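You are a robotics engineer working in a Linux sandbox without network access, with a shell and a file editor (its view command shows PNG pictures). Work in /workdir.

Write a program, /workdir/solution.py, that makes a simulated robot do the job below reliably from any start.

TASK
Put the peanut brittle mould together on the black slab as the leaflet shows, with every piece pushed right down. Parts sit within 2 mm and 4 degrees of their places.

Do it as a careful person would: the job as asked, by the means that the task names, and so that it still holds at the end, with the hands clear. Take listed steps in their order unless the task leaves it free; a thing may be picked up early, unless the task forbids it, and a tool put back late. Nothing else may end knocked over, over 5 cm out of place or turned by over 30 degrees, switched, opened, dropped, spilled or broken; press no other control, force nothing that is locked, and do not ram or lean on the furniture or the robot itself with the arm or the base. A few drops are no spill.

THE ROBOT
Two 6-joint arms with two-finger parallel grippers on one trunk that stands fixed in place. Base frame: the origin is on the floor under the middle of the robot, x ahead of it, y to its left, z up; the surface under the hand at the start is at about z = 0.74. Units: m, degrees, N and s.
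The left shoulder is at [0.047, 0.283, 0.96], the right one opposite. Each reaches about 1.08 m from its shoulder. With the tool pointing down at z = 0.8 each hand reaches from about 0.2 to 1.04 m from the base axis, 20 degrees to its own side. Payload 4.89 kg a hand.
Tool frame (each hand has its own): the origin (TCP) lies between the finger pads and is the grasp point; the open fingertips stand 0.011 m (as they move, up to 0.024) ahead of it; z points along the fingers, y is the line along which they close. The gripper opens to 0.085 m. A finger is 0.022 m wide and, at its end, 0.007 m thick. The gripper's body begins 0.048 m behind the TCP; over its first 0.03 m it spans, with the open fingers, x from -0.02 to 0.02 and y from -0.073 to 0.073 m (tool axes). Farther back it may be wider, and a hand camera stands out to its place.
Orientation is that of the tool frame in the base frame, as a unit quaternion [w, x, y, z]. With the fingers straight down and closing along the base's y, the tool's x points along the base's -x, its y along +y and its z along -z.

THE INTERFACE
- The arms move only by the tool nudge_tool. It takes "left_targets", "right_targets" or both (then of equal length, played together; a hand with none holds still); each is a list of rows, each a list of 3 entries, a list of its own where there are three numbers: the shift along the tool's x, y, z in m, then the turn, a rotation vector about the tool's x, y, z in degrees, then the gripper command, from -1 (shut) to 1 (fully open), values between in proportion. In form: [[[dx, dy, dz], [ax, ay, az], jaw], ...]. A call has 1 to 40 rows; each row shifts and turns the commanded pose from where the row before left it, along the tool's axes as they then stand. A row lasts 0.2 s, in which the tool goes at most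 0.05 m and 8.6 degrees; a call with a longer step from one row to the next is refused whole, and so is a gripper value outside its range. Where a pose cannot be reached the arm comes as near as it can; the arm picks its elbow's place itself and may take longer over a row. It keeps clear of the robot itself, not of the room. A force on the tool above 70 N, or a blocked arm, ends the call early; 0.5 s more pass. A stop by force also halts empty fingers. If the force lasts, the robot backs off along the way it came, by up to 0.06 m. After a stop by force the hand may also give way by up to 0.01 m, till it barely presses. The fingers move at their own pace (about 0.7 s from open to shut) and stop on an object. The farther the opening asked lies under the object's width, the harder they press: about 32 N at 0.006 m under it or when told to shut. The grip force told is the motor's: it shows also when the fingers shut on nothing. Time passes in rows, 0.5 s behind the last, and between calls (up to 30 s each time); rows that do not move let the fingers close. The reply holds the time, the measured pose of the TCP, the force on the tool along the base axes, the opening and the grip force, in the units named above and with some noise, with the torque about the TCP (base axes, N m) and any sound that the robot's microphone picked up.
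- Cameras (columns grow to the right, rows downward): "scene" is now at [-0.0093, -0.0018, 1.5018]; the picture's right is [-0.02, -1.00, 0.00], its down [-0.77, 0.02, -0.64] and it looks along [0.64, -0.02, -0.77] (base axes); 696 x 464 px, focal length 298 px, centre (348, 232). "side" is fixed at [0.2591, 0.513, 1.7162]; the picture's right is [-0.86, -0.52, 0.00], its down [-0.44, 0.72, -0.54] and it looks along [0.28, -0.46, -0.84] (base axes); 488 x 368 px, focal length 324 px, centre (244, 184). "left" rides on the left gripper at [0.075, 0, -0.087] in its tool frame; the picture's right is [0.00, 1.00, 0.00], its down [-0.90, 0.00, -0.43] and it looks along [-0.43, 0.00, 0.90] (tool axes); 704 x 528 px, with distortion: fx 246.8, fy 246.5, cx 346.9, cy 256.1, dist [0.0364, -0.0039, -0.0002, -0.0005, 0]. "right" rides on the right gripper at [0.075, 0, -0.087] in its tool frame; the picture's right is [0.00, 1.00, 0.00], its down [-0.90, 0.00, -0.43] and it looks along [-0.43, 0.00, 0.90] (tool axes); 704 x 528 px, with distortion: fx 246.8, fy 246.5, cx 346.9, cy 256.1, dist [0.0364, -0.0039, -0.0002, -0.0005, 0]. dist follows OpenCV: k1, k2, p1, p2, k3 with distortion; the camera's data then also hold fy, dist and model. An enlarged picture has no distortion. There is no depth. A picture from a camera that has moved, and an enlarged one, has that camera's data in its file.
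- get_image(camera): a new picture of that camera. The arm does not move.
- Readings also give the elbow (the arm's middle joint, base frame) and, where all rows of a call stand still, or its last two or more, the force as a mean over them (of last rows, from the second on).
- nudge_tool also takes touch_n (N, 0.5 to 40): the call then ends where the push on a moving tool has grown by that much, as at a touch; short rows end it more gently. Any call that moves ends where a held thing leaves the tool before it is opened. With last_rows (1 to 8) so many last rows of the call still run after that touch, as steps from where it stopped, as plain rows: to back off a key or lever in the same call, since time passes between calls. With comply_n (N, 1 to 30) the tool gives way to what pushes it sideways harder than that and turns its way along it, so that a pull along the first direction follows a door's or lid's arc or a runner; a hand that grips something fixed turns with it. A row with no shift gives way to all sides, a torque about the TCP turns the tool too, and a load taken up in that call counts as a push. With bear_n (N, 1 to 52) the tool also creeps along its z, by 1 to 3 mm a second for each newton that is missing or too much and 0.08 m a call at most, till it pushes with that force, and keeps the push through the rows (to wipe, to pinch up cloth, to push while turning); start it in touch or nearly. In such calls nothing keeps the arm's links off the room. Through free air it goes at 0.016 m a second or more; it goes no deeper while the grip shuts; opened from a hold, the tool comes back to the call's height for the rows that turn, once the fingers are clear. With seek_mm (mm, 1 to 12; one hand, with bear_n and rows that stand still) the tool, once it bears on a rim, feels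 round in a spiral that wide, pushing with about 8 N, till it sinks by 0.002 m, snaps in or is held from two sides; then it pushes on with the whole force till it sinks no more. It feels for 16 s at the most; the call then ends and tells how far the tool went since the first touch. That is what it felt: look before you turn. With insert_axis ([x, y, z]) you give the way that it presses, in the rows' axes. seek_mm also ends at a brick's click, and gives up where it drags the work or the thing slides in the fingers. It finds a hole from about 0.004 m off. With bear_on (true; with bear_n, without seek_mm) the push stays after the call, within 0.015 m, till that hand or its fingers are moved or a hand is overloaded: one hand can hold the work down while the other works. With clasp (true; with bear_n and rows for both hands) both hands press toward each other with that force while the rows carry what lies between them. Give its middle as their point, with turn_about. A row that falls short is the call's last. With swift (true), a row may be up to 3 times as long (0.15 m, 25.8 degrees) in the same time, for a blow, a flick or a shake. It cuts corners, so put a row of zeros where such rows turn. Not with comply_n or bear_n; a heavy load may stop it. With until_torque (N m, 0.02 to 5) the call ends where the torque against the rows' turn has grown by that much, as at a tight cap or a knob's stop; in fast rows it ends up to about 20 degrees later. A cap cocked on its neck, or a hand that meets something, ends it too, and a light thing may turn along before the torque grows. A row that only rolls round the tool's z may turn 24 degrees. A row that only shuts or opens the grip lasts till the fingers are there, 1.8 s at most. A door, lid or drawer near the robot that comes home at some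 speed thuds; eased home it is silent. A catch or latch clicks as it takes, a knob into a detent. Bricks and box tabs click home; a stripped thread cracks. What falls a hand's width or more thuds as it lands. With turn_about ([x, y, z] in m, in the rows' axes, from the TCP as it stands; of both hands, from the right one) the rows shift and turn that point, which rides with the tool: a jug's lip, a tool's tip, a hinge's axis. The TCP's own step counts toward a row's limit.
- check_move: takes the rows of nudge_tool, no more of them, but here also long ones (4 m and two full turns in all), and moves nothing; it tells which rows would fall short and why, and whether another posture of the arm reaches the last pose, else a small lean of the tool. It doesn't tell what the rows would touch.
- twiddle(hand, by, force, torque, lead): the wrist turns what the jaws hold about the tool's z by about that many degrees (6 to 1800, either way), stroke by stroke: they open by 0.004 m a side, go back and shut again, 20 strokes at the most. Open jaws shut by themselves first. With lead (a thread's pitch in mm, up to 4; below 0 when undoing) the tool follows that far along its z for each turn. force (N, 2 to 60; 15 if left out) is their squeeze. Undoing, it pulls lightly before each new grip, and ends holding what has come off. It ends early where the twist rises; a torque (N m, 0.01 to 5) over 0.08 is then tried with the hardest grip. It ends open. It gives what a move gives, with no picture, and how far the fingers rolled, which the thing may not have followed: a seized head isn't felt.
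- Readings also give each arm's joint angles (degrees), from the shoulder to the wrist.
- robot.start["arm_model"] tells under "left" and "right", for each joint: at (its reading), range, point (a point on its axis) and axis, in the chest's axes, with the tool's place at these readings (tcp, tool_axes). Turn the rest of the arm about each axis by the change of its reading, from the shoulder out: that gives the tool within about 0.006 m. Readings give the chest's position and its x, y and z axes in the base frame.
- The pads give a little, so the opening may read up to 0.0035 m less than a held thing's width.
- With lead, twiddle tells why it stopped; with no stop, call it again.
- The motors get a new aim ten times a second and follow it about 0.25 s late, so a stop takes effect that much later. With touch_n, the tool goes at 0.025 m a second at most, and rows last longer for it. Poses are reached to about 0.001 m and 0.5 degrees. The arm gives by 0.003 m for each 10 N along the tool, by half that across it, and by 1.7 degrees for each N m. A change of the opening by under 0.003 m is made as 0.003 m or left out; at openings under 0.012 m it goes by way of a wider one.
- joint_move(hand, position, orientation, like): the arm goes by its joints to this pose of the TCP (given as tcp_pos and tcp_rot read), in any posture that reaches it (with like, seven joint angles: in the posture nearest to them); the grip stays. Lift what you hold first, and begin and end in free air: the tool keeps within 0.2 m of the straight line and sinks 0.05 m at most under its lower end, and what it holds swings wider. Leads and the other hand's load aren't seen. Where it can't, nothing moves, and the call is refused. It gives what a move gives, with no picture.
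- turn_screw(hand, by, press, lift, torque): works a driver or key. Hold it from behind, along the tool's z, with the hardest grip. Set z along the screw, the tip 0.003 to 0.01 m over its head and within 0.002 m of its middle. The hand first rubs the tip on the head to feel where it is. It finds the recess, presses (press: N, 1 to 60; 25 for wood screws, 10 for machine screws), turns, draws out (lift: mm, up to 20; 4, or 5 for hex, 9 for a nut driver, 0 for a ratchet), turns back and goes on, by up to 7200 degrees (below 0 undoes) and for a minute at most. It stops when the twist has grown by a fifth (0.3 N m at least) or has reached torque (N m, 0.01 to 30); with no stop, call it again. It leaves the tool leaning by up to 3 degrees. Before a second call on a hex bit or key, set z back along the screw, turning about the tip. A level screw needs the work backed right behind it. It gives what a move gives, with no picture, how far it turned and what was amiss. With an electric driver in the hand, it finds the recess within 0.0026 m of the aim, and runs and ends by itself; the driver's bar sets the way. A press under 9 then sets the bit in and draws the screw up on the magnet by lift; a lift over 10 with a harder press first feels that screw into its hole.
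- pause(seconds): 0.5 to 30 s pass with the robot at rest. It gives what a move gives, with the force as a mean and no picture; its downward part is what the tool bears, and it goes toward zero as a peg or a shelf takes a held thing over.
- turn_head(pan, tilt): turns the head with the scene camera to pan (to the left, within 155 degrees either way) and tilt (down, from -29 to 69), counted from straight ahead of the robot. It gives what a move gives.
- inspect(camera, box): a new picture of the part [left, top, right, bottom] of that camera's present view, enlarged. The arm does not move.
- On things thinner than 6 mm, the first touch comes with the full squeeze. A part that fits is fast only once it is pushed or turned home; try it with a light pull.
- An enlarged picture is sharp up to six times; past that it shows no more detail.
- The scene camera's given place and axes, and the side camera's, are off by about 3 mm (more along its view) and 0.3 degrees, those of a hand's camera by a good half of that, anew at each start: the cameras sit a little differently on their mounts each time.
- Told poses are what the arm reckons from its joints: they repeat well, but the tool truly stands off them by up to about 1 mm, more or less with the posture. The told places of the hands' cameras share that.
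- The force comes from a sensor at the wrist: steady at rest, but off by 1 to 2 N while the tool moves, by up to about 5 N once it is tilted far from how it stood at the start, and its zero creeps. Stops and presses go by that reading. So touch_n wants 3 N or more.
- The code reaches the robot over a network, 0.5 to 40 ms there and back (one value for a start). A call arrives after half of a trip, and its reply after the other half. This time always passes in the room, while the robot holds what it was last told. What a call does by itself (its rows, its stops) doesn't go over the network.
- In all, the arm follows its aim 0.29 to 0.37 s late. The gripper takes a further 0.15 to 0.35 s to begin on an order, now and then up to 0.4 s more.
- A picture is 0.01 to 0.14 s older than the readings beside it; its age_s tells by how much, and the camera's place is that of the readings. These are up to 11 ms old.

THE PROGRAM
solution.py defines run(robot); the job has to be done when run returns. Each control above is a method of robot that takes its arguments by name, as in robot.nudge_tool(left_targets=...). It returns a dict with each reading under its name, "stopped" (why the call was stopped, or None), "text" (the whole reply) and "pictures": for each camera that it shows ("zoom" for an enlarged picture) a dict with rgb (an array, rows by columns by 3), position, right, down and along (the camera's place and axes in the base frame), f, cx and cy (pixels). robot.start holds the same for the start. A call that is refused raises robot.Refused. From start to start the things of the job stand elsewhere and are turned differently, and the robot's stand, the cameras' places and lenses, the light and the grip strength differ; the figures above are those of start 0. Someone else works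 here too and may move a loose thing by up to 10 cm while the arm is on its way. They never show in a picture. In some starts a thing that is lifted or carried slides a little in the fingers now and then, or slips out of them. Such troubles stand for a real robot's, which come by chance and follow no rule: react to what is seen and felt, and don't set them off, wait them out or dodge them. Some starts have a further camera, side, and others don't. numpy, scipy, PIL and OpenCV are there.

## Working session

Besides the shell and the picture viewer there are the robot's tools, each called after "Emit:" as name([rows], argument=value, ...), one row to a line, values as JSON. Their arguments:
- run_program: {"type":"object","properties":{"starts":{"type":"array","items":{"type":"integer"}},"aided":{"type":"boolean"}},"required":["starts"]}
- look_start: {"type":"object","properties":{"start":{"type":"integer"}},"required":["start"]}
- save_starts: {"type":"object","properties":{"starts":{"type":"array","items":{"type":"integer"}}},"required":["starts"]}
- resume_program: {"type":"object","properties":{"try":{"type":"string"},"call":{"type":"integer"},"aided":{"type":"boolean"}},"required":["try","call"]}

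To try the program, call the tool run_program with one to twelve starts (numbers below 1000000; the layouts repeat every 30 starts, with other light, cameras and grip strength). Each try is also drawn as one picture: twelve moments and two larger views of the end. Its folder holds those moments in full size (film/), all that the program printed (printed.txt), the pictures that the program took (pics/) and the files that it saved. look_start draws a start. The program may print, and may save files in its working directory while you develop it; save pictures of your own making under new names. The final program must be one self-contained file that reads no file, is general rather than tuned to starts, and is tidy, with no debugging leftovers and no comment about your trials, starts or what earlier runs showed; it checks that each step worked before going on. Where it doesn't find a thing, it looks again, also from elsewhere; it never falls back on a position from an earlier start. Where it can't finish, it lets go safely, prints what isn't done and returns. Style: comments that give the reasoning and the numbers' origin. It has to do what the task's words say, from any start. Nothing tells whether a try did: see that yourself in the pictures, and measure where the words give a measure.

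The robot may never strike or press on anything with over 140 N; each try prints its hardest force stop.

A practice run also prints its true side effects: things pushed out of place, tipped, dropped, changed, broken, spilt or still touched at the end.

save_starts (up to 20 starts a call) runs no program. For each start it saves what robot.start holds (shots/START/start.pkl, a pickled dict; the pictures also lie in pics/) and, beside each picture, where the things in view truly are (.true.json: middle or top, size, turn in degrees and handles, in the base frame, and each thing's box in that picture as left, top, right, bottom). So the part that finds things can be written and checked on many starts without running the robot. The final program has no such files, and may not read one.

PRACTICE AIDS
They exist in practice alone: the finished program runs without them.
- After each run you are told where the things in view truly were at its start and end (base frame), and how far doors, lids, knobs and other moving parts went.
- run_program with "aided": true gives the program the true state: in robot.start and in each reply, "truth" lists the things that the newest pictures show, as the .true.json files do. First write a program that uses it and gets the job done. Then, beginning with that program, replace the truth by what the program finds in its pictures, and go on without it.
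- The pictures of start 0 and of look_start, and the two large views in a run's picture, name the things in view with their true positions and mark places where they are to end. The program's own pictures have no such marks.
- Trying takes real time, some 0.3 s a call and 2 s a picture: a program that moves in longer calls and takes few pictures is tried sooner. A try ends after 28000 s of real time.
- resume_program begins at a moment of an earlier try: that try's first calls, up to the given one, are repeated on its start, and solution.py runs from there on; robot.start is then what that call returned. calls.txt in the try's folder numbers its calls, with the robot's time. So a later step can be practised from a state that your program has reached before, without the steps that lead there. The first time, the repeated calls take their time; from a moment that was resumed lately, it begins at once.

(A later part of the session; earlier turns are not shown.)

View /workdir/pics/m0.png

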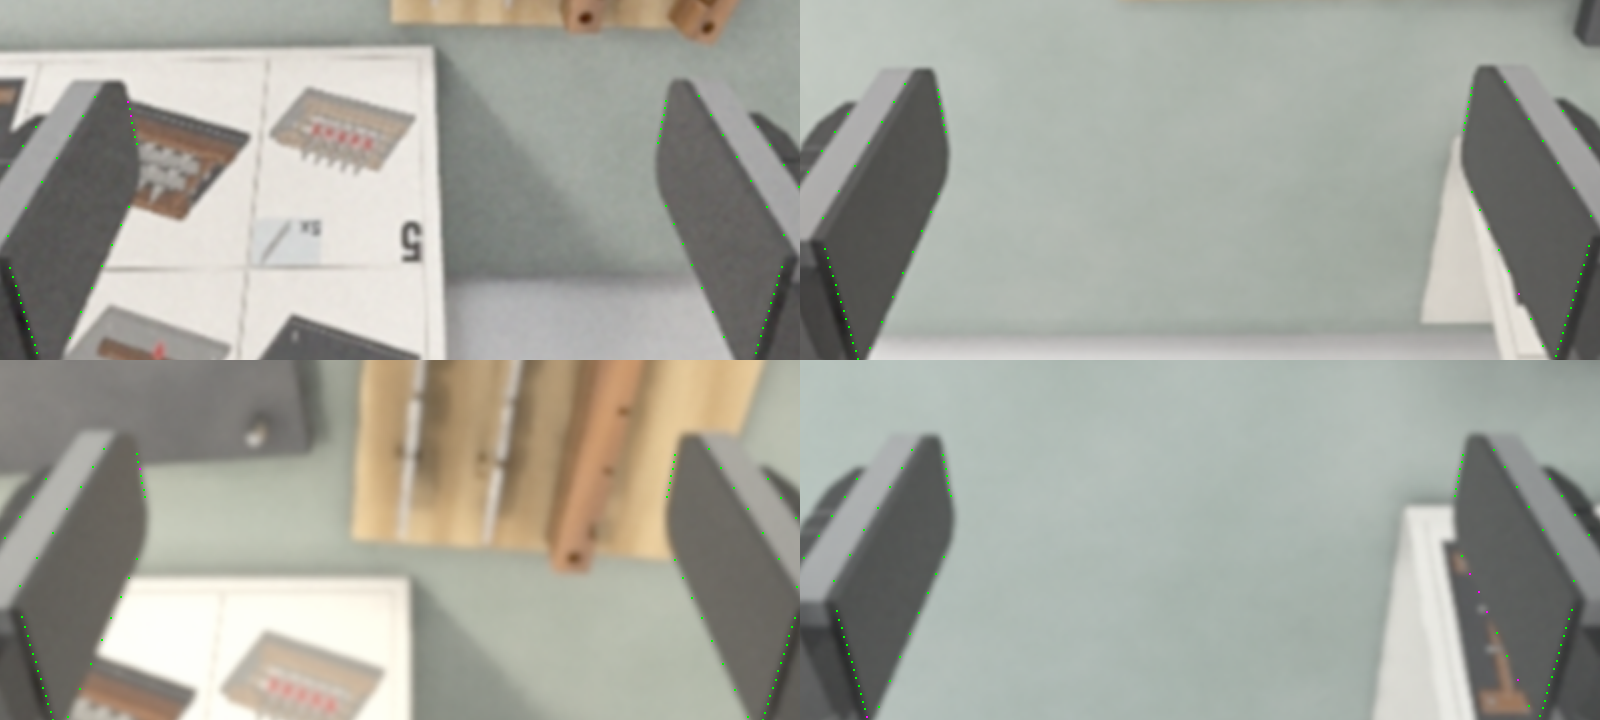

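```bash
cd /workdir/dev; cat src/a_base.py src/b_shapes.py src/c_vision.py
```

```text
"""Put the peanut brittle mould together on the slab, in the leaflet's order.

Every piece is found by fitting its edge model to hand camera pictures, picked up, stood upright
by a handover where it lies on its side, lined up over its seat while both hand cameras watch,
pushed down, and measured again.  Lengths are in metres, angles in degrees, poses 4x4 matrices.
"""
import itertools

import cv2
import numpy as np
from scipy.spatial.transform import Rotation

MM = 0.001
X, Y, Z = np.eye(3)


class Trouble(Exception):
    """A step did not work out; `where` is the place that needs a new look before the next try."""

    def __init__(self, what, where=None):
        super().__init__(what)
        self.where = where


# ------------------------------------------------------------------------------------- geometry

def unit(v):
    return v / np.linalg.norm(v, axis=-1, keepdims=True)


def turn(vector):
    """Rotation matrix of a rotation vector in degrees."""
    return cv2.Rodrigues(np.radians(np.asarray(vector, float)))[0]


def turn_of(R):
    """Rotation vector in degrees of a rotation matrix."""
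    return Rotation.from_matrix(R).as_rotvec(degrees=True)


def pose(p=(0, 0, 0), R=np.eye(3)):
    T = np.eye(4)
    T[:3, :3], T[:3, 3] = R, p
    return T


def inverse(T):
    return pose(-T[:3, :3].T @ T[:3, 3], T[:3, :3].T)


def apply(T, points):
    return np.asarray(points) @ T[:3, :3].T + T[:3, 3]


def shifted(T, by):
    """The pose T moved along the base axes."""
    return pose(by) @ T


def gap_between(A, B):
    """Distance and angle between two poses."""
    return np.linalg.norm(A[:3, 3] - B[:3, 3]), np.linalg.norm(turn_of(A[:3, :3].T @ B[:3, :3]))


def swing(a, b):
    """The smallest rotation that takes the unit vector a to b."""
    axis = np.cross(a, b)
    sine = np.linalg.norm(axis)
    return turn(axis / max(sine, 1e-12) * np.degrees(np.arctan2(sine, a @ b)))


def heading(v):
    return np.degrees(np.arctan2(v[1], v[0]))


def wrap(angle, period=360):
    return (angle + period / 2) % period - period / 2


DOWN = np.diag([-1.0, 1.0, -1.0])  # fingers down, the hand's camera on the robot's side


def pointing(yaw=0.0, along=-Z):
    """Tool orientation: DOWN turned about the vertical, then swung to point along a direction."""
    return swing(-Z, unit(np.asarray(along, float))) @ turn(Z * yaw) @ DOWN


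def yaw_of(R):
    """The yaw that `pointing` needs to give R."""
    return heading(swing(-Z, R[:, 2]).T @ -R[:, 0])


# --------------------------------------------------------------------------------------- shapes
# Sizes were measured in enlarged pictures of the parts.  In a piece's own frame x runs along it,
# y through its thickness and z up, as it stands in the mould.

TABLE_Z = 0.740
HEIGHT = 28 * MM                  # of every piece
PIN_X, PIN_Y, PIN_HEIGHT = 127 * MM, 73 * MM, 20 * MM
WALL_X, LONG_Y = 108.5 * MM, 21 * MM
SHORT_XS = 35 * MM * np.arange(-2, 3)
NARROW, WIDE = 4.2 * MM, 11.2 * MM  # slots: 0.6 mm of play to each side of a 3 or 10 mm piece


def box(centre, half, R=np.eye(3)):
    return pose(centre, R), np.array(half, float)


TABLE = box((0.6, 0, TABLE_Z - 0.1), (2, 2, 0.1))


class Shape:
    """A solid as boxes (for hiding and for collisions) and as points on its edges (for fitting).

    Each edge point has the edge's direction and the normals of the two faces that meet there.
    """

    def __init__(self, name, half, wooden=False, rounding=0.0):
        self.name, self.half, self.wooden, self.rounding = name, np.array(half) * MM, wooden, rounding
        self.boxes = []
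        self.edges = np.zeros((0, 4, 3))

    def add_edge(self, a, b, normal_a, normal_b):
        length = np.linalg.norm(b - a)
        # Short edges alone fix a piece lengthwise, so they get more points; corners are blurred.
        count = int(np.ceil(length / ((4 if length > 20 * MM else 1.5) * MM)))
        rim = min(0.3, (0.8 * MM + 1.5 * self.rounding) / length)
        rows = [[a + t * (b - a), unit(b - a), normal_a, normal_b] for t in np.linspace(rim, 1 - rim, count)]
        self.edges = np.concatenate([self.edges, rows])

    def add_circle(self, centre, radius, face, wall_sign):
        for angle in range(0, 360, 20):
            out = turn(Z * angle)[:, 0]
            row = [centre + radius * out, np.cross(Z, out), face, wall_sign * out]
            self.edges = np.concatenate([self.edges, [row]])

    def extrude(self, across, depth=0.0, upper=(), lower=()):
        """Build the solid from its outline in x and `across`, with (x, width) notches in two sides."""
        v, w = np.eye(3)[across], np.eye(3)[3 - across]
        hx, hv, hw = self.half[0], self.half[across], self.half[3 - across]
        outline = []
        for side, notches in ((-1, lower), (1, upper)):  # anticlockwise
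            outline.append((side * hx, side * hv))
            for x, width in sorted(notches, reverse=side > 0):
                first, last, floor = x + side * width / 2, x - side * width / 2, side * (hv - depth)
                outline += [(first, side * hv), (first, floor), (last, floor), (last, side * hv)]
            outline.append((-side * hx, side * hv))
        corners = np.array([x * X + y * v for x, y in outline])
        runs = unit(np.roll(corners, -1, axis=0) - corners)
        normals = np.outer(runs @ v, X) - np.outer(runs @ X, v)
        for i, a in enumerate(corners):
            b = corners[(i + 1) % len(corners)]
            for side in (-1, 1):
                self.add_edge(a + side * hw * w, b + side * hw * w, normals[i], side * w)
            if runs[i - 1] @ normals[i] > 0:  # inner corners hardly show
                self.add_edge(a - hw * w, a + hw * w, normals[i - 1], normals[i])
        cuts = np.unique(corners[:, 0])
        for first, last in zip(cuts, cuts[1:]):
            mid = (first + last) / 2
            top, foot = (hv - depth * any(abs(mid - x) < width / 2 for x, width in notches)
                         for notches in (upper, lower))
            self.boxes.append(box(mid * X + (top - foot) / 2 * v,
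                                  (last - first) / 2 * X + (top + foot) / 2 * v + hw * w))
        return self

    def add_racks(self, xs, y, thickness):
        """The four small blocks that hold a piece upright on a board, at each of the xs (all in mm)."""
        for x, a, b in itertools.product(xs, (-1, 1), (-1, 1)):
            self.boxes.append(box(np.array([x + a * (thickness / 2 + 3), b * y, 10.5]) * MM, np.array([2.5, 5, 5.5]) * MM))


def make_shapes():
    for_short = [(x, NARROW) for x in SHORT_XS]
    for_long = [(y, NARROW) for y in (-LONG_Y, LONG_Y)]
    for_walls = [(x, WIDE) for x in (-WALL_X, WALL_X)]
    rail = Shape("rail", (138, 10, 14), wooden=True).extrude(1, 6 * MM, upper=for_short + for_walls)
    wall = Shape("end wall", (68.4, 5, 14), wooden=True).extrude(2, HEIGHT / 2, upper=for_long)
    long = Shape("long divider", (121, 1.5, 14)).extrude(2, HEIGHT / 2, upper=for_short, lower=for_walls)
    short = Shape("short divider", (68.4, 1.5, 14)).extrude(2, HEIGHT / 2, lower=for_long)
    slab = Shape("slab", (150, 100, 9), rounding=1.5 * MM).extrude(1)
    for a, b in itertools.product((-1, 1), repeat=2):
        rail.add_circle(a * PIN_X * X + b * HEIGHT / 2 * Z, 4.6 * MM, b * Z, -1)
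        foot = np.array([a * PIN_X, b * PIN_Y, slab.half[2]])
        slab.boxes.append(box(foot + PIN_HEIGHT / 2 * Z, (3.5 * MM, 3.5 * MM, PIN_HEIGHT / 2)))
    rail_board = Shape("rail board", (100, 150, 5), rounding=1.5 * MM).extrude(1)
    divider_board = Shape("divider board", (140, 85, 5), rounding=1.5 * MM).extrude(1)
    rail_board.add_racks((30, 74), 88, 3)
    divider_board.add_racks(range(-120, 37, 39), 52, 3)
    divider_board.add_racks((77, 119), 52, 10)
    return rail, wall, long, short, slab, rail_board, divider_board


RAIL, WALL, LONG, SHORT, SLAB, RAIL_BOARD, DIVIDER_BOARD = make_shapes()
CORNERS = np.array(list(itertools.product((-1, 1), repeat=3)))


class Body:
    """A shape at a pose in the base frame."""

    def __init__(self, shape, T):
        self.shape, self.T, self.merit = shape, T, 0

    @property
    def centre(self):
        return self.T[:3, 3]

    @property
    def corners(self):
        return apply(self.T, CORNERS * self.shape.half)

    def boxes(self):
        return placed(self.T, self.shape.boxes)


def envelope(body, margin):
    """A plain block round a body, to keep a fit away from that body's edges."""
    shape = Shape("envelope", (body.shape.half + margin) / MM)
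    shape.boxes = [box((0, 0, 0), shape.half)]
    return Body(shape, body.T)


def fingertip(gap):
    """How far the fingertips stand ahead of the TCP: they swing on links 57.5 mm long."""
    return np.sqrt(0.0575 ** 2 - (gap / 2 - 0.0057) ** 2) - 0.033


def gripper_boxes(gap):
    """The gripper in its tool frame: the two pads first, then the links and the body."""
    tip, y = fingertip(gap), gap / 2

    def link(side, a, b, half_width, half_thickness):
        a, b = np.array([0, side * a[0], a[1]]), np.array([0, side * b[0], b[1]])
        run = unit(b - a)
        return box((a + b) / 2, (half_width, half_thickness, np.linalg.norm(b - a) / 2 + half_thickness / 2),
                   np.column_stack([X, np.cross(run, X), run]))

    knuckle = (y + 0.0255, tip - 0.051)
    elbow = (0.0555 + 0.08 * gap, -0.0635 - 0.28 * gap)
    boxes = [box((0, side * (y + 0.0035), tip - 0.019), (0.011, 0.0035, 0.019)) for side in (-1, 1)]
    for side in (-1, 1):
        boxes += [link(side, (y + 0.007, tip - 0.022), (y + 0.009, tip - 0.045), 0.009, 0.006),
                  link(side, (y + 0.009, tip - 0.042), knuckle, 0.0135, 0.007),
                  link(side, knuckle, elbow, 0.0135, 0.007),
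                  link(side, (y + 0.0075, tip - 0.0445), (0.0132, -0.0775), 0.0195, 0.006),
                  link(side, elbow, (0.03, -0.0835), 0.0135, 0.007)]
    return boxes + [box((0, 0, -0.08), (0.03, 0.04, 0.017)), box((0, 0, -0.16), (0.038, 0.04, 0.07))]


def placed(T, boxes):
    return [(T @ frame, half) for frame, half in boxes]


def clearance(these, those, enough=0.03):
    """The least gap between two sets of boxes, by separating axes; `enough` where it is wider."""
    (A, a), (B, b) = ([np.array(column) for column in zip(*boxes)] for boxes in (these, those))
    between = B[None, :, :3, 3] - A[:, None, :3, 3]
    outside = (np.abs(np.einsum("ijk,jkl->ijl", between, B[:, :3, :3])) - b).max(-1)
    i, j = np.nonzero(outside - np.linalg.norm(a, axis=1)[:, None] < enough)
    if not len(i):
        return enough
    U, V = A[i, :3, :3].transpose(0, 2, 1), B[j, :3, :3].transpose(0, 2, 1)
    axes = np.concatenate([U, V, unit(np.cross(U[:, :, None], V[:, None]).reshape(-1, 9, 3) + 1e-9)], axis=1)
    span = sum((np.abs(axes @ W.transpose(0, 2, 1)) * half[:, None]).sum(-1) for W, half in ((U, a[i]), (V, b[j])))
    return min(enough, (np.abs((axes * between[i, j, None]).sum(-1)) - span).max(1).min())


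# --------------------------------------------------------------------------------------- vision

def camera_pose(picture):
    left, _, right = np.linalg.svd(np.column_stack([picture[k] for k in ("right", "down", "along")]))
    return pose(picture["position"], left @ right)


class View:
    """A picture without distortion, with its camera's pose and its edge pixels."""

    def __init__(self, picture, correction=np.eye(4), hidden_by=(), cast=1.0):
        self.T = camera_pose(picture) @ correction
        self.f, self.middle = picture["f"], np.array([picture["cx"], picture["cy"]]) - 0.5
        rgb = (np.asarray(picture["rgb"]) / cast).astype(np.float32)
        self.size = np.array(rgb.shape[1::-1])
        self.rgb = cv2.GaussianBlur(rgb, (0, 0), 1.0)
        self.free = np.zeros(rgb.shape[:2], np.uint8)
        self.free[3:-3, 3:-3] = 1
        for T, half in hidden_by:
            uv, depth = self.project(apply(T, CORNERS * (half + MM)))
            if (depth > 0.01).sum() > 2:
                cv2.fillConvexPoly(self.free, cv2.convexHull(uv[depth > 0.01].round().astype(np.int32)), 0)
        self.find_edge_pixels()

    @property
    def eye(self):
        return self.T[:3, 3]

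    def project(self, points):
        local = (points - self.eye) @ self.T[:3, :3]
        return self.middle + self.f * local[..., :2] / np.maximum(local[..., 2:], 1e-3), local[..., 2]

    def rays(self, uv):
        return unit(np.concatenate([(uv - self.middle) / self.f, np.ones_like(uv[..., :1])], -1)) @ self.T[:3, :3].T

    def at(self, image, uv):
        column, row = np.moveaxis(np.clip(np.rint(uv), 0, self.size - 1).astype(np.intp), -1, 0)
        return image[row, column]

    def find_edge_pixels(self):
        # Logarithms make an edge's strength independent of the light; hue counts more than
        # brightness since wood on wood differs mostly in hue and shadows mostly in brightness.
        r, g, b = cv2.split(np.log(self.rgb + 20))
        self.tint = cv2.GaussianBlur(np.dstack([r - g, g - b]), (0, 0), 0.7)
        channels = (r + g + b) / 3, 1.2 * self.tint[..., 0], 0.7 * self.tint[..., 1]
        gx, gy = (np.array([cv2.Scharr(c, -1, i, 1 - i) / 32 for c in channels]) for i in (1, 0))
        xx, xy, yy = (gx * gx).sum(0), (gx * gy).sum(0), (gy * gy).sum(0)
        angle = np.arctan2(2 * xy, xx - yy) / 2
        slope = np.sqrt((xx + yy + np.hypot(xx - yy, 2 * xy)) / 2)
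        nx, ny = np.cos(angle), np.sin(angle)
        v, u = np.indices(slope.shape, np.float32)
        ahead, behind = (cv2.remap(slope, u + s * nx, v + s * ny, cv2.INTER_LINEAR) for s in (1, -1))
        floor = max(2.5 * np.median(slope), 0.008)  # most pixels hold nothing but grain
        ridge = (slope > floor) & (slope >= ahead) & (slope > behind) & (self.free > 0)
        ridge[0, 0] = True
        offset = (ahead - behind)[ridge] / (2 * (2 * slope - ahead - behind)[ridge] + 1e-9)
        self.edge_normal = np.column_stack([nx[ridge], ny[ridge]])
        self.edge_at = np.column_stack([u[ridge], v[ridge]]) + self.edge_normal * offset[:, None]
        self.edge_strength = slope[ridge] ** 2 / (slope[ridge] ** 2 + 0.032 ** 2)  # wood grain: 0.015
        _, labels = cv2.distanceTransformWithLabels((~ridge).astype(np.uint8), cv2.DIST_L2, 5,
                                                    labelType=cv2.DIST_LABEL_PIXEL)
        self.nearest_edge = labels - 1

    def locate(self, points, directions):
        """Pixel, picture normal and pixels per metre of edge points."""
        uv, depth = self.project(points)
        run = self.project(points + directions * MM)[0] - uv
        return uv, unit(run[..., ::-1] * (1, -1) + 1e-9), self.f / np.maximum(depth, 1e-3)

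    def edge_near(self, uv, normal):
        """The nearest edge pixel: its offset along the normal, and how well it suits that edge."""
        index = self.at(self.nearest_edge, uv)
        to = self.edge_at[index] - uv
        offset = (to * normal).sum(-1)
        aside = (to * to).sum(-1) - offset ** 2
        agreement = (self.edge_normal[index] * normal).sum(-1) ** 2
        return offset, self.edge_strength[index] * agreement ** 6 * (aside < 2.5)

    def response(self, uv, normal, slack):
        """From 0 to 1: whether the picture has an edge here, within `slack` pixels."""
        offset, suits = self.edge_near(uv, normal)
        return suits * np.exp(-0.5 * (offset / slack) ** 2)

    def overhead(self, z, centre, half, cell):
        """The level plane at z seen from above: colours, where they are valid, and the places."""
        axes = [np.arange(c - h, c + h, cell) for c, h in zip(centre, half)]
        places = np.stack(np.broadcast_arrays(axes[0][None], axes[1][:, None], z), -1)
        uv = self.project(places)[0].astype(np.float32)
        return cv2.remap(self.rgb, uv, None, cv2.INTER_LINEAR), self.at(self.free, uv) > 0, places


def hidden(points, eye, bodies):
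    """Which points have a body between them and the eye."""
    result = np.zeros(len(points), bool)
    for body in bodies:
        start, ends = apply(inverse(body.T), eye), apply(inverse(body.T), points)
        centres, halves = (np.array(v) for v in zip(*[(T[:3, 3], half) for T, half in body.shape.boxes]))
        low, high = centres - halves, centres + halves
        # Shrunk a little, so that a body doesn't hide the edges that it merely touches.
        inset = 0.2 * MM + body.shape.rounding
        low[:, 1:] += inset
        high[:, 1:] -= inset
        low[:, 0] += inset
        high[:, 0] -= inset

        def crosses(low, high, ends):
            a, b = ((side[:, None] - start) / (ends - start + 1e-12) for side in (low, high))
            enter, leave = np.minimum(a, b).max(-1), np.maximum(a, b).min(-1)
            return ((enter < leave) & (enter < 1) & (leave > 0)).any(0)

        near = np.flatnonzero(crosses(low.min(0)[None], high.max(0)[None], ends))
        result[near] |= crosses(low, high, ends[near])
    return result


def visible_edges(body, view, others=(), anywhere=False):
    """The body's edge points that the view should show, in its own frame, and their directions."""
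    point, direction, a, b = np.moveaxis(body.shape.edges, 1, 0)
    sight = unit(apply(inverse(body.T), view.eye) - point)
    facing_a, facing_b = (sight * a).sum(1) > 0, (sight * b).sum(1) > 0
    keep = (facing_a | facing_b) & (np.abs((sight * direction).sum(1)) < 0.9)
    if body.shape.rounding:  # a rounded edge is sharp only in outline, where the ray grazes it
        keep &= facing_a != facing_b
        out = unit(np.cross(sight, direction))
        out *= np.sign((out * (a + b)).sum(1))[:, None]
        point = point + body.shape.rounding * (out - a - b)
    world = apply(body.T, point)
    keep &= anywhere | (view.at(view.free, view.project(world)[0]) > 0)
    keep[keep] = ~hidden(world[keep], view.eye, [body, *(o for o in others if o is not body)])
    return point[keep], direction[keep]


def fit(bodies, views, others=(), reach=3 * MM, cameras=()):
    """Move bodies (and cameras) till their edges lie on the pictures' edges.

    bodies:  (body, sigma) pairs; sigma says how far it may be off, as three shifts in mm and
             three turns in degrees along its own axes.
    cameras: (views, sigma) pairs; these views share one error of the camera's mounting.
    Each model point is drawn to all edge pixels within reach, ever more to the nearest.
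    Returns the correction found for each camera.
    """
    movers = [[body] for body, _ in bodies] + [group for group, _ in cameras]
    sigma = np.concatenate([np.r_[np.array(s[:3]) * MM, np.radians(s[3:])] for _, s in (*bodies, *cameras)])
    first = [[thing.T for thing in group] for group in movers]
    state = np.zeros(len(sigma))
    scene = [*others, *(body for body, _ in bodies if body not in others)]
    widths = np.geomspace(reach / 2, 0.1 * MM, 7)
    for stage, width in enumerate(widths):
        if stage % 3 == 0:
            seen = [(i, view, *visible_edges(body, view, scene))
                    for i, (body, _) in enumerate(bodies) for view in views]
        terms = []
        for i, view, point, direction in seen:
            if not len(point):
                continue
            T = bodies[i][0].T
            world = apply(T, point)
            uv, normal, scale = view.locate(world, direction @ T[:3, :3].T)
            blur = np.hypot(width * scale, 0.6)
            steps = 1.5 * np.arange(-int(blur.max() * 1.7) - 1, int(blur.max() * 1.7) + 2)
            offset, suits = view.edge_near(uv[:, None] + steps[:, None] * normal[:, None], normal[:, None])
            # How the pixel moves along the normal as the point moves: `pull`, in the base frame.
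            pull = np.column_stack([normal, -((uv - view.middle) * normal).sum(1) / view.f])
            pull = scale[:, None] * pull @ view.T[:3, :3].T
            J = np.zeros((len(point), len(sigma)))
            blocks = [(i, T, 1)] + [(len(bodies) + k, view.T, -1)
                                    for k, (group, _) in enumerate(cameras) if view in group]
            for k, frame, sign in blocks:
                J[:, 6 * k:6 * k + 3] = sign * pull @ frame[:3, :3]
                J[:, 6 * k + 3:6 * k + 6] = sign * np.cross(world - frame[:3, 3], pull) @ frame[:3, :3]
            terms.append((J, offset + steps, suits * (np.abs(offset) <= 0.75), blur, 0.4 * MM * scale + 0.4))
        step = np.zeros(len(sigma))
        for _ in range(5):
            H, g = np.diag(sigma ** -2.0), -state / sigma ** 2
            for J, offset, suits, blur, noise in terms:
                share = suits * np.exp(-0.5 * ((offset - (J @ step)[:, None]) / blur[:, None]) ** 2)
                share /= (share.sum(1, keepdims=True) + 0.15) * noise[:, None] ** 2
                H += J.T @ (J * share.sum(1)[:, None])
                g += J.T @ (share * offset).sum(1)
            step = np.linalg.solve(H, g)
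        state += step
        changes = [pose(s[:3], turn(np.degrees(s[3:]))) for s in state.reshape(-1, 6)]
        for group, starts, change in zip(movers, first, changes):
            for thing, T in zip(group, starts):
                thing.T = T @ change
    return changes[len(bodies):]


def edge_responses(body, views, others=()):
    """How well each visible edge point is met, and whether its edge runs across the body."""
    responses, across = [np.zeros(0)], [np.zeros(0, bool)]
    for view in views:
        point, direction = visible_edges(body, view, others)
        uv, normal, scale = view.locate(apply(body.T, point), direction @ body.T[:3, :3].T)
        responses.append(view.response(uv, normal, np.hypot(0.35 * MM * scale, 0.7)))
        across.append(np.abs(direction[:, 0]) < 0.9)
    return np.concatenate(responses), np.concatenate(across)


def support(body, views, others=()):
    """The mean edge response along the body and across it."""
    response, across = edge_responses(body, views, others)
    return tuple(response[part].sum() / (part.sum() + 3) for part in (~across, across))


def blackness(rgb, valid):
    """Much darker than the table, which fills most of the picture, and not brown."""
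    r, g, _ = np.moveaxis(np.log((rgb + 5) / np.median(rgb[valid] + 5, axis=0)), -1, 0)
    return np.clip((-g - 0.25) / 0.25, 0, 1) * np.clip((0.3 - (r - g)) / 0.1, 0, 1)


def yellowness(rgb, valid):
    """Pale wood has far less blue than green, unlike table, slab and paper."""
    tint = np.log((rgb[..., 1] + 5) / (rgb[..., 2] + 5))
    return np.clip((tint - np.median(tint[valid]) - 0.08) / 0.15, 0, 1)


def find_plate(view, shape, likeness, centre, half):
    """Find the slab or a board as the rectangle that is alike inside and unlike around it."""
    cell = 4 * MM
    rgb, valid, places = view.overhead(TABLE_Z + 2 * shape.half[2], centre, half, cell)
    image = np.where(valid, likeness(rgb, valid), 0.3).astype(np.float32)
    grid = np.moveaxis(np.mgrid[-52:53, -52:53][::-1] * cell, 0, -1)
    best = (0, None)
    for yaw in range(-180, 0, 3):
        outside = (np.abs(grid @ turn(Z * yaw)[:2, :2]) - shape.half[:2]).max(-1)
        inner, rim, ring = outside < 0, (outside < 0) & (outside > -0.02), (outside > 0) & (outside < 0.02)
        kernel = (inner / inner.sum() + rim / rim.sum()) / 2 - ring / ring.sum()
        score = cv2.filter2D(image, -1, kernel.astype(np.float32), borderType=cv2.BORDER_CONSTANT)
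        if score.max() > best[0]:
            spot = places[np.unravel_index(score.argmax(), score.shape)]
            best = (score.max(), Body(shape, pose(spot - shape.half[2] * Z, turn(Z * yaw))))
    return best[1] if best[0] > 0.4 else None


def free_table(view, start, axis, length, half_width):
    """The x or y at which the green table top ends, going from `start` along that base axis."""
    cell, window = 2 * MM, 40
    way = np.eye(2)[axis]
    rgb, valid, places = view.overhead(TABLE_Z, start[:2] + way * length / 2,
                                       way * length / 2 + way[::-1] * half_width, cell)
    green, valid, places = (np.moveaxis(a, 1 - axis, 0) for a in (np.log(rgb + 5) @ (-0.7, 1, -0.3), valid, places))
    rows = np.flatnonzero(valid.sum(1) > 10)
    profile = np.array([np.median(green[row, valid[row]]) for row in rows])
    # The long windows pass over a piece that lies across the way, the short ones place the step.
    drops = [np.median(profile[max(i - window, 0):i]) - np.median(profile[i:i + window])
             + profile[i - 5:i].mean() - profile[i:i + 5].mean() for i in range(8, len(rows) - 15)]
    return places[rows[8 + np.argmax(drops)], 0, axis] if drops and max(drops) > 0.05 else None
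```

```bash
cd /workdir/dev; cat src/d_find.py src/e_arm.py
```

```text
# ------------------------------------------------------------------------------- finding pieces
# Pieces stand in racks, lean on boards, lie on their sides or have been dropped, so nothing is
# assumed about their poses: every straight edge in space is tried as a long edge of every piece.

def straight_edges(view):
    """End pixels of the picture's straight edges, by Hough voting; slots and grooves are bridged."""
    at, normal = view.edge_at, view.edge_normal
    bins = (np.rint(2 * heading(normal.T))[:, None] + np.arange(-14, 15)).astype(int) % 360
    angle = np.radians(bins / 2)
    distance = np.cos(angle) * at[:, :1] + np.sin(angle) * at[:, 1:]
    cells = bins * 1200 + np.rint(distance / 1.5).astype(int) + 600
    votes, unused, found = np.zeros(360 * 1200), np.ones(len(at), bool), []
    np.add.at(votes, cells, view.edge_strength[:, None])

    def line_through(points):
        run, middle = cv2.fitLine(points.astype(np.float32), cv2.DIST_L2, 0, 0.01, 0.01).reshape(2, 2)
        return middle, run, run[::-1] * (1, -1)

    while votes.max() > 10:
        voters = on = unused & (cells == votes.argmax()).any(1)
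        for _ in range(2):
            middle, run, across = line_through(at[on])
            on = voters | unused & (np.abs((at - middle) @ across) < 1) & (np.abs(normal @ across) > 0.94)
        points = at[on][np.argsort(at[on] @ run)]
        for part in np.split(points, 1 + np.flatnonzero(np.diff(points @ run) > 18)):
            if len(part) > 25:
                middle, run, _ = line_through(part)
                found.append(middle + np.outer((part[[0, -1]] - middle) @ run, run))
        np.subtract.at(votes, cells[on], view.edge_strength[on, None])
        unused &= ~on
    return np.reshape(found, (-1, 2, 2))


def line_responses(view, starts, ends, slack=0.9):
    """The mean edge response along each of many stretches in space."""
    points = starts[:, None] + np.linspace(0.03, 0.97, 24)[:, None] * (ends - starts)[:, None]
    uv, normal, _ = view.locate(points, unit(ends - starts)[:, None])
    return (view.response(uv, normal, slack) * (view.at(view.free, uv) > 0)).mean(1)


def lines_in_space(views):
    """Stretches just above the table that all views show as an edge, the best first."""
    rays = [view.rays(straight_edges(view)) for view in views]
    found = [np.zeros((0, 2, 3))]
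    for a, b in itertools.combinations(range(len(views)), 2):
        i, j = np.indices((len(rays[a]), len(rays[b]))).reshape(2, -1)
        sights, eyes = (rays[a][i], rays[b][j]), (views[a].eye, views[b].eye)
        planes = [unit(np.cross(sight[:, 0], sight[:, 1])) for sight in sights]
        run = np.cross(*planes) + 1e-12
        ends = np.concatenate([
            eyes[k] + sights[k] * (planes[1 - k] @ (eyes[1 - k] - eyes[k]))[:, None, None]
            / (sights[k] @ planes[1 - k][..., None] + 1e-12) for k in (0, 1)], axis=1)
        order = np.argsort((ends * run[:, None]).sum(-1), axis=1)
        shared = np.take_along_axis(ends, order[:, 1:3, None], axis=1)  # what both views show of it
        found.append(shared[(np.linalg.norm(run, axis=1) > 0.15) & (np.abs(unit(run)[:, 2]) < 0.6)
                            & (order[:, 0] // 2 != order[:, 1] // 2)
                            & (np.abs(shared[..., 2] - (TABLE_Z + 0.042)).max(1) < 0.045)])
    found = np.concatenate(found)
    length = np.linalg.norm(found[:, 1] - found[:, 0], axis=1)
    responses = np.array([line_responses(view, found[:, 0], found[:, 1]) for view in views])
    worth = np.minimum(length, 0.12) * (responses.mean(0) + responses.min(0)) * (length > 0.04)
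    return found[[k for k in np.argsort(-worth) if worth[k] > 0.03]]


def pieces_along(line, shapes, views):
    """Poses of the shapes that have the line as a long edge and their other long edges on edges too."""
    run, middle = unit(line[1] - line[0]), line.mean(0)
    level = unit(np.cross(Z, run))
    rolls = np.arange(0, 180, 7.5)
    frames = np.array([turn(run * roll) @ np.column_stack([run, level, np.cross(run, level)]) for roll in rolls])
    signs = CORNERS[:4] * (0, 1, 1)
    offsets, profiles = np.arange(-36, 36.1, 0.5) * MM, []
    for view in views:  # to one view all lines along `run` differ only in how far aside they seem
        aside = unit(np.cross(run, middle - view.eye))
        profiles.append((aside, line_responses(view, *(end + np.outer(offsets, aside) for end in line))))
    for shape in shapes:
        corners = (signs * shape.half) @ frames.transpose(0, 2, 1)  # by roll and corner
        edges = middle + corners[:, None] - corners[:, :, None]     # by roll, the line's corner and corner
        score = np.where(np.abs(wrap(rolls, 90)) < 1, 0.4, 0)[:, None]
        for view, (aside, profile) in zip(views, profiles):
            sight, ahead = edges - view.eye, np.cross(aside, run)
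            shown = ((sight @ frames[:, None]) * signs < 0).any(-1)
            seems = (sight @ aside) / (sight @ ahead) * ((middle - view.eye) @ ahead)
            score = score + (shown * (np.interp(seems, offsets, profile) - 0.25)).sum(-1)
        score[edges[..., 2].min(-1) - abs(line[1, 2] - line[0, 2]) / 2 < TABLE_Z - 3 * MM] = -np.inf
        for _ in range(2):
            roll, corner = np.unravel_index(score.argmax(), score.shape)
            if score[roll, corner] < 0.8:
                break
            score[np.abs(wrap(rolls - rolls[roll], 180)) < 20, corner] = -np.inf
            for flip in (0, 180):
                yield Body(shape, pose(middle - corners[roll, corner], frames[roll] @ turn(X * flip)))


def slide(body, views, reach):
    """Shift the body lengthwise, by up to `reach`, to where its edges are met best; tells how well."""
    shifts = np.arange(-reach, reach, 1.5 * MM)[:, None] * body.T[:3, 0]
    score, count = np.zeros(len(shifts)), 0
    for view in views:
        point, direction = (a[::2] for a in visible_edges(body, view, anywhere=True))
        count += len(point)
        uv, normal, _ = view.locate(apply(body.T, point), direction @ body.T[:3, :3].T)
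        uv = view.project(apply(body.T, point) + shifts[:, None])[0]
        score += ((view.response(uv, normal, 1.3) - 0.25) * (view.at(view.free, uv) > 0)).sum(1)
    body.T = shifted(body.T, shifts[score.argmax()])
    return score.max() / count


def material(body, views, others=()):
    """How much of the body has its material's colour.  Steel mirrors, so only its top counts."""
    shares = []
    grid = np.column_stack([np.linspace(-0.92, 0.92, 20), np.tile((0.5, -0.5), 10), np.tile((0.5, -0.5), 10)])
    for view in views:
        for axis, side in itertools.product((1, 2), (-1, 1)):
            normal = side * body.T[:3, axis]
            if normal @ unit(view.eye - body.centre) > 0.3 and (body.shape.wooden or normal[2] > 0.7):
                points = apply(body.T, np.where(np.arange(3) == axis, side, grid) * body.shape.half)
                uv = view.project(points[~hidden(points, view.eye, others)])[0]
                red, yellow = view.at(view.tint, uv[view.at(view.free, uv) > 0]).T
                # The pieces' wood has about (0.35, 0.32), the boards (0.19, 0.33), steel (0, 0).
                shares += list(np.clip((red - 0.8 * yellow + 0.02) / 0.05, 0, 1) * np.clip(red / 0.07 - 1, 0, 1)
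                               if body.shape.wooden else np.clip((0.26 - np.hypot(red, yellow)) / 0.1, 0, 1))
    return sum(shares) / (len(shares) + 1)


def merit(body, views, others):
    """Edge points met count for a pose and those missed against it; so does how it would rest."""
    response, across = edge_responses(body, views, others)
    gap = clearance(body.boxes(), [TABLE] + [part for other in others if other is not body for part in other.boxes()])
    if gap < -3 * MM or (response[~across] - 0.3).sum() <= 0 or (response[across] - 0.08).sum() <= 0:
        return 0.0
    roll = abs(heading(body.T[2, 2:0:-1]))
    rests = (1 if gap < 3 * MM else 0.7) * np.interp(abs(wrap(roll, 90)), (3, 12, 20), (1, 0.88, 0.65))
    if roll > 135 and not body.shape.wooden:  # thin steel stands only in a rack or seat, right side up
        rests *= 0.7
    score = (response - 0.2).sum() / len(views) / np.sqrt(body.shape.half[0] / MM)
    return rests * material(body, views, others) ** 2 * score


def on_body(line, body, within=2.5 * MM):
    points = apply(inverse(body.T), line[0] + np.array([[0.2], [0.8]]) * (line[1] - line[0]))
    return np.all(np.abs(points) < body.shape.half + within)


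def alike(a, b):
    """Whether two guesses would come to the same when slid and fitted."""
    relative = inverse(a.T) @ b.T
    notched = 1 if a.shape is RAIL else 2
    return (a.shape is b.shape and abs(relative[0, 0]) > 0.9997 and relative[notched, notched] > 0.99
            and np.all(np.abs(relative[:3, 3]) < (0.02, 1.5 * MM, 1.5 * MM)))


SURE, LIKELY = 6.5, 3.3  # merits: pieces in plain view reach 5 and more, shadows and grain up to 3


def find_pieces(views, shapes, known):
    """All pieces of these shapes that the views show among the known bodies, each with its merit."""
    candidates, tried, sure = [], [], list(known)
    for line in lines_in_space(views)[:200]:
        if any(on_body(line, body) for body in sure):
            continue
        length, first = np.linalg.norm(line[1] - line[0]), len(candidates)
        for body in pieces_along(line, [shape for shape in shapes if length < 2 * shape.half[0] + 0.03], views):
            if any(alike(body, other) for other in tried) or material(body, views) < 0.45:
                continue
            tried.append(Body(body.shape, body.T))
            if slide(body, views, abs(body.shape.half[0] - length / 2) + 0.012) > 0.08:
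                fit([(body, (3, 2, 2, 6, 1.5, 1.5))], views, known)
                body.merit = merit(body, views, known)
                candidates.append(body)
        sure += [body for body in candidates[first:] if body.merit > SURE]
    found = []
    for body in sorted(candidates, key=lambda body: -body.merit):
        if body.merit > LIKELY and all(clearance(body.boxes(), other.boxes()) > -1.5 * MM for other in found):
            found.append(body)
    return found


# ----------------------------------------------------------------------------------------- arms

class Chain:
    """An arm's kinematics, to know beforehand which poses and which ways round it can manage."""

    def __init__(self, model, chest):
        used = [i for i, axis in enumerate(model["axis"]) if np.any(axis)]
        self.used = used
        self.at = np.array(model["at"])[used]
        self.low, self.high = np.array(model["range"])[used].T
        self.points = apply(chest, np.array(model["point"])[used])
        self.axes = unit(np.array(model["axis"])[used]) @ chest[:3, :3].T
        self.tool = chest @ pose(model["tcp"], turn(turn_of(np.array(model["tool_axes"]).T)))

    def forward(self, q):
        """Tool pose, and a point on and the direction of each joint's axis."""
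        T, points, axes = np.eye(4), [], []
        for point, axis, angle in zip(self.points, self.axes, q - self.at):
            points.append(apply(T, point))
            axes.append(T[:3, :3] @ axis)
            R = turn(axis * angle)
            T = T @ pose(point - R @ point, R)
        return T @ self.tool, np.array(points), np.array(axes)

    def solve(self, goal, q, y_limit):
        """Joint angles for a pose close to that of q; None beyond reach, a joint's stop or y_limit."""
        for _ in range(12):
            T, points, axes = self.forward(q)
            error = np.r_[goal[:3, 3] - T[:3, 3], np.radians(turn_of(goal[:3, :3] @ T[:3, :3].T))]
            if np.abs(error).max() < 1e-3:
                inside = np.all((q > self.low + 3) & (q < self.high - 3))
                return q if inside and points[2:, 1].max() < y_limit else None
            J = np.vstack([np.cross(axes, T[:3, 3] - points).T, axes.T])
            q = q + np.degrees(np.linalg.solve(J.T @ J + 1e-5 * np.eye(6), J.T @ error)).clip(-20, 20)
        return None


def between(A, B, spin, step, step_angle):
    """Poses from A to B on a straight line that starts and ends gently; the yaw changes by spin."""
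    a, b = A[:3, :3], B[:3, :3]
    lean_a, lean_b = (turn_of(swing(-Z, R[:, 2])) for R in (a, b))
    rows = max(gap_between(A, B)[0] / step, np.hypot(spin, np.linalg.norm(lean_b - lean_a)) / step_angle)
    weights = np.ones(int(rows) + 1)
    if rows > 2:
        weights = np.r_[0.3, 0.7, weights[1:], 0.7, 0.3]
    return [pose(A[:3, 3] + t * (B[:3, 3] - A[:3, 3]),
                 turn(lean_a + t * (lean_b - lean_a)) @ turn(Z * (yaw_of(a) + t * spin)) @ DOWN)
            for t in np.cumsum(weights) / weights.sum()]


CAMERA_BOX = box((0.06, 0, -0.11), (0.035, 0.025, 0.025))
FULL_GAP = 0.085


class Hand:
    """One arm with its gripper and camera.  `readings` is shared between the two hands."""

    def __init__(self, robot, side, readings):
        self.robot, self.side, self.readings = robot, side, readings
        self.outward = 1 if side == "left" else -1
        chest = pose(readings["chest position"], np.array(readings["chest axes"]).T)
        self.chain = Chain(readings["arm_model"][side], chest)
        self.opening = FULL_GAP       # as commanded
        self.y_limit = np.inf         # for the joints' middles, where a wall stands beside the arm
        self.lens = readings["pictures"][side]
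        self.told_mount = inverse(self.pose) @ camera_pose(self.lens)
        self.correction = np.eye(4)   # from the camera's told pose to its true one
        self.cast = 1.0               # the camera's colour cast
        self.held, self.grip = None, None  # the piece in the fingers and its pose in the tool frame

    @property
    def pose(self):
        w, x, y, z = self.readings[self.side + "_tcp_rot"]
        return pose(self.readings[self.side + "_tcp_pos"], Rotation.from_quat((x, y, z, w)).as_matrix())

    @property
    def joints(self):
        return np.array(self.readings[self.side + "_joint angles"])[self.chain.used]

    @property
    def gap(self):
        return self.readings[self.side + "_finger_gap"]

    @property
    def force(self):
        return np.array(self.readings[self.side + "_wrist_force"])

    @property
    def mount(self):
        return self.told_mount @ self.correction

    def boxes(self):
        """Gripper, camera and held piece in the tool frame."""
        load = placed(self.grip, self.held.shape.boxes) if self.held else []
        return gripper_boxes(max(self.gap, self.opening)) + [CAMERA_BOX] + load

    def plan(self, goals, step=0.04, start=None):
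        """Row poses through the goals and the joint angles at the end; None if the arm can't do it."""
        A, q = start or (self.pose, self.joints)
        poses = []
        for B in goals:
            short = wrap(yaw_of(B[:3, :3]) - yaw_of(A[:3, :3]))
            for spin in (short, short - np.copysign(360, short)):  # the wrist has stops at 175
                leg, end = between(A, B, spin, step, 8.0), q
                for T in leg:
                    end = self.chain.solve(T, end, self.y_limit)
                    if end is None:
                        break
                else:
                    break
            else:
                return None
            poses += leg
            A, q = B, end
        return poses, q

    def note(self, reply):
        """Take in a reply; a piece that has left the fingers is trouble."""
        self.readings.update(reply)
        if self.held:
            self.held.T = self.pose @ self.grip
            # A held 3 mm divider reads 2.9 mm.
            if self.gap < 0.4 * width_between_pads(self.held.shape, self.grip) or "left the tool" in (reply["stopped"] or ""):
                piece, self.held = self.held, None
                raise Trouble(f"a {piece.shape.name} slipped out of the fingers", piece.centre)
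        return reply["stopped"]

    def play(self, poses, rest=0, **options):
        """Run the rows that lead through the poses, then `rest` still rows.  Returns why it stopped."""
        jaw = float(np.clip(2 * self.opening / FULL_GAP - 1, -1, 1))
        steps = [inverse(A) @ B for A, B in zip([self.pose] + poses, poses)] + [np.eye(4)] * rest
        rows = [[S[:3, 3].tolist(), turn_of(S[:3, :3]).tolist(), jaw] for S in steps]
        for first in range(0, len(rows), 40):
            stopped = self.note(self.robot.nudge_tool(**{self.side + "_targets": rows[first:first + 40]}, **options))
            if stopped:
                return stopped
        return None

    def move(self, goal, step=0.02, rest=0, **options):
        way = self.plan([goal], step)
        if way is None:
            raise Trouble(f"the {self.side} arm cannot reach {goal[:3, 3].round(3)}")
        return self.play(way[0], rest, **options)

    def shift(self, by, **options):
        return self.move(shifted(self.pose, by), **options)

    def feel(self, by, force):
        """Go on until something pushes back; at 10 mm/s the arm's lag adds only about 10 N."""
        rows = int(np.linalg.norm(by) / (2 * MM)) + 1
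        return self.play([shifted(self.pose, by * (k + 1) / rows) for k in range(rows)], touch_n=force)

    def settle(self, goal, across=0.15 * MM):
        """Go to a pose close by, finely.  Rows come in steps of 1 mm and 0.5 degrees; joint moves
        don't, but the joints stick a little, so the aim is moved on by what is still missing."""
        aim = goal
        for _ in range(5):
            x, y, z, w = Rotation.from_matrix(aim[:3, :3]).as_quat().tolist()
            self.note(self.robot.joint_move(hand=self.side, position=aim[:3, 3].tolist(), orientation=[w, x, y, z],
                                            like=self.readings[self.side + "_joint angles"]))
            miss = inverse(self.pose) @ goal
            shift, twist = miss[:3, 3], turn_of(miss[:3, :3])
            log('   settle', (shift / MM).round(2), twist.round(2))
            if abs(shift[1]) < across and abs(shift[0]) < 0.4 * MM and abs(twist[2]) < 0.1:
                return
            aim = aim @ pose(0.7 * shift, turn(0.7 * twist))

    def set_opening(self, opening):
        self.opening = opening
        self.play([], rest=1)

    def aimed(self, eye, target):
        """The tool pose that puts the camera at `eye`, with the target well clear of the fingers."""
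        R = pointing(0, target - eye) @ turn(Y * 9)
        return pose(eye - R @ self.mount[:3, 3], R)

    def look(self, points=None, hidden_by=()):
        """An enlarged picture that takes in the points, or the camera's whole view."""
        size = np.array(self.lens["rgb"].shape[1::-1])
        corners = np.array([(0, 0), size])
        if points is not None:
            local = apply(inverse(self.pose @ self.mount), points)
            corners = local[:, :2] / local[:, 2:].clip(0.01) * self.lens["f"] + (self.lens["cx"], self.lens["cy"])
        low = corners.min(0).clip(0, size - 100)
        high = corners.max(0).clip(low + 100, size)
        reply = self.robot.inspect(camera=self.side, box=[int(v) for v in (*low, *high)])
        hidden_by = [*hidden_by, *placed(self.pose, gripper_boxes(self.gap))]
        return View(reply["pictures"]["zoom"], self.correction, hidden_by, self.cast)
```

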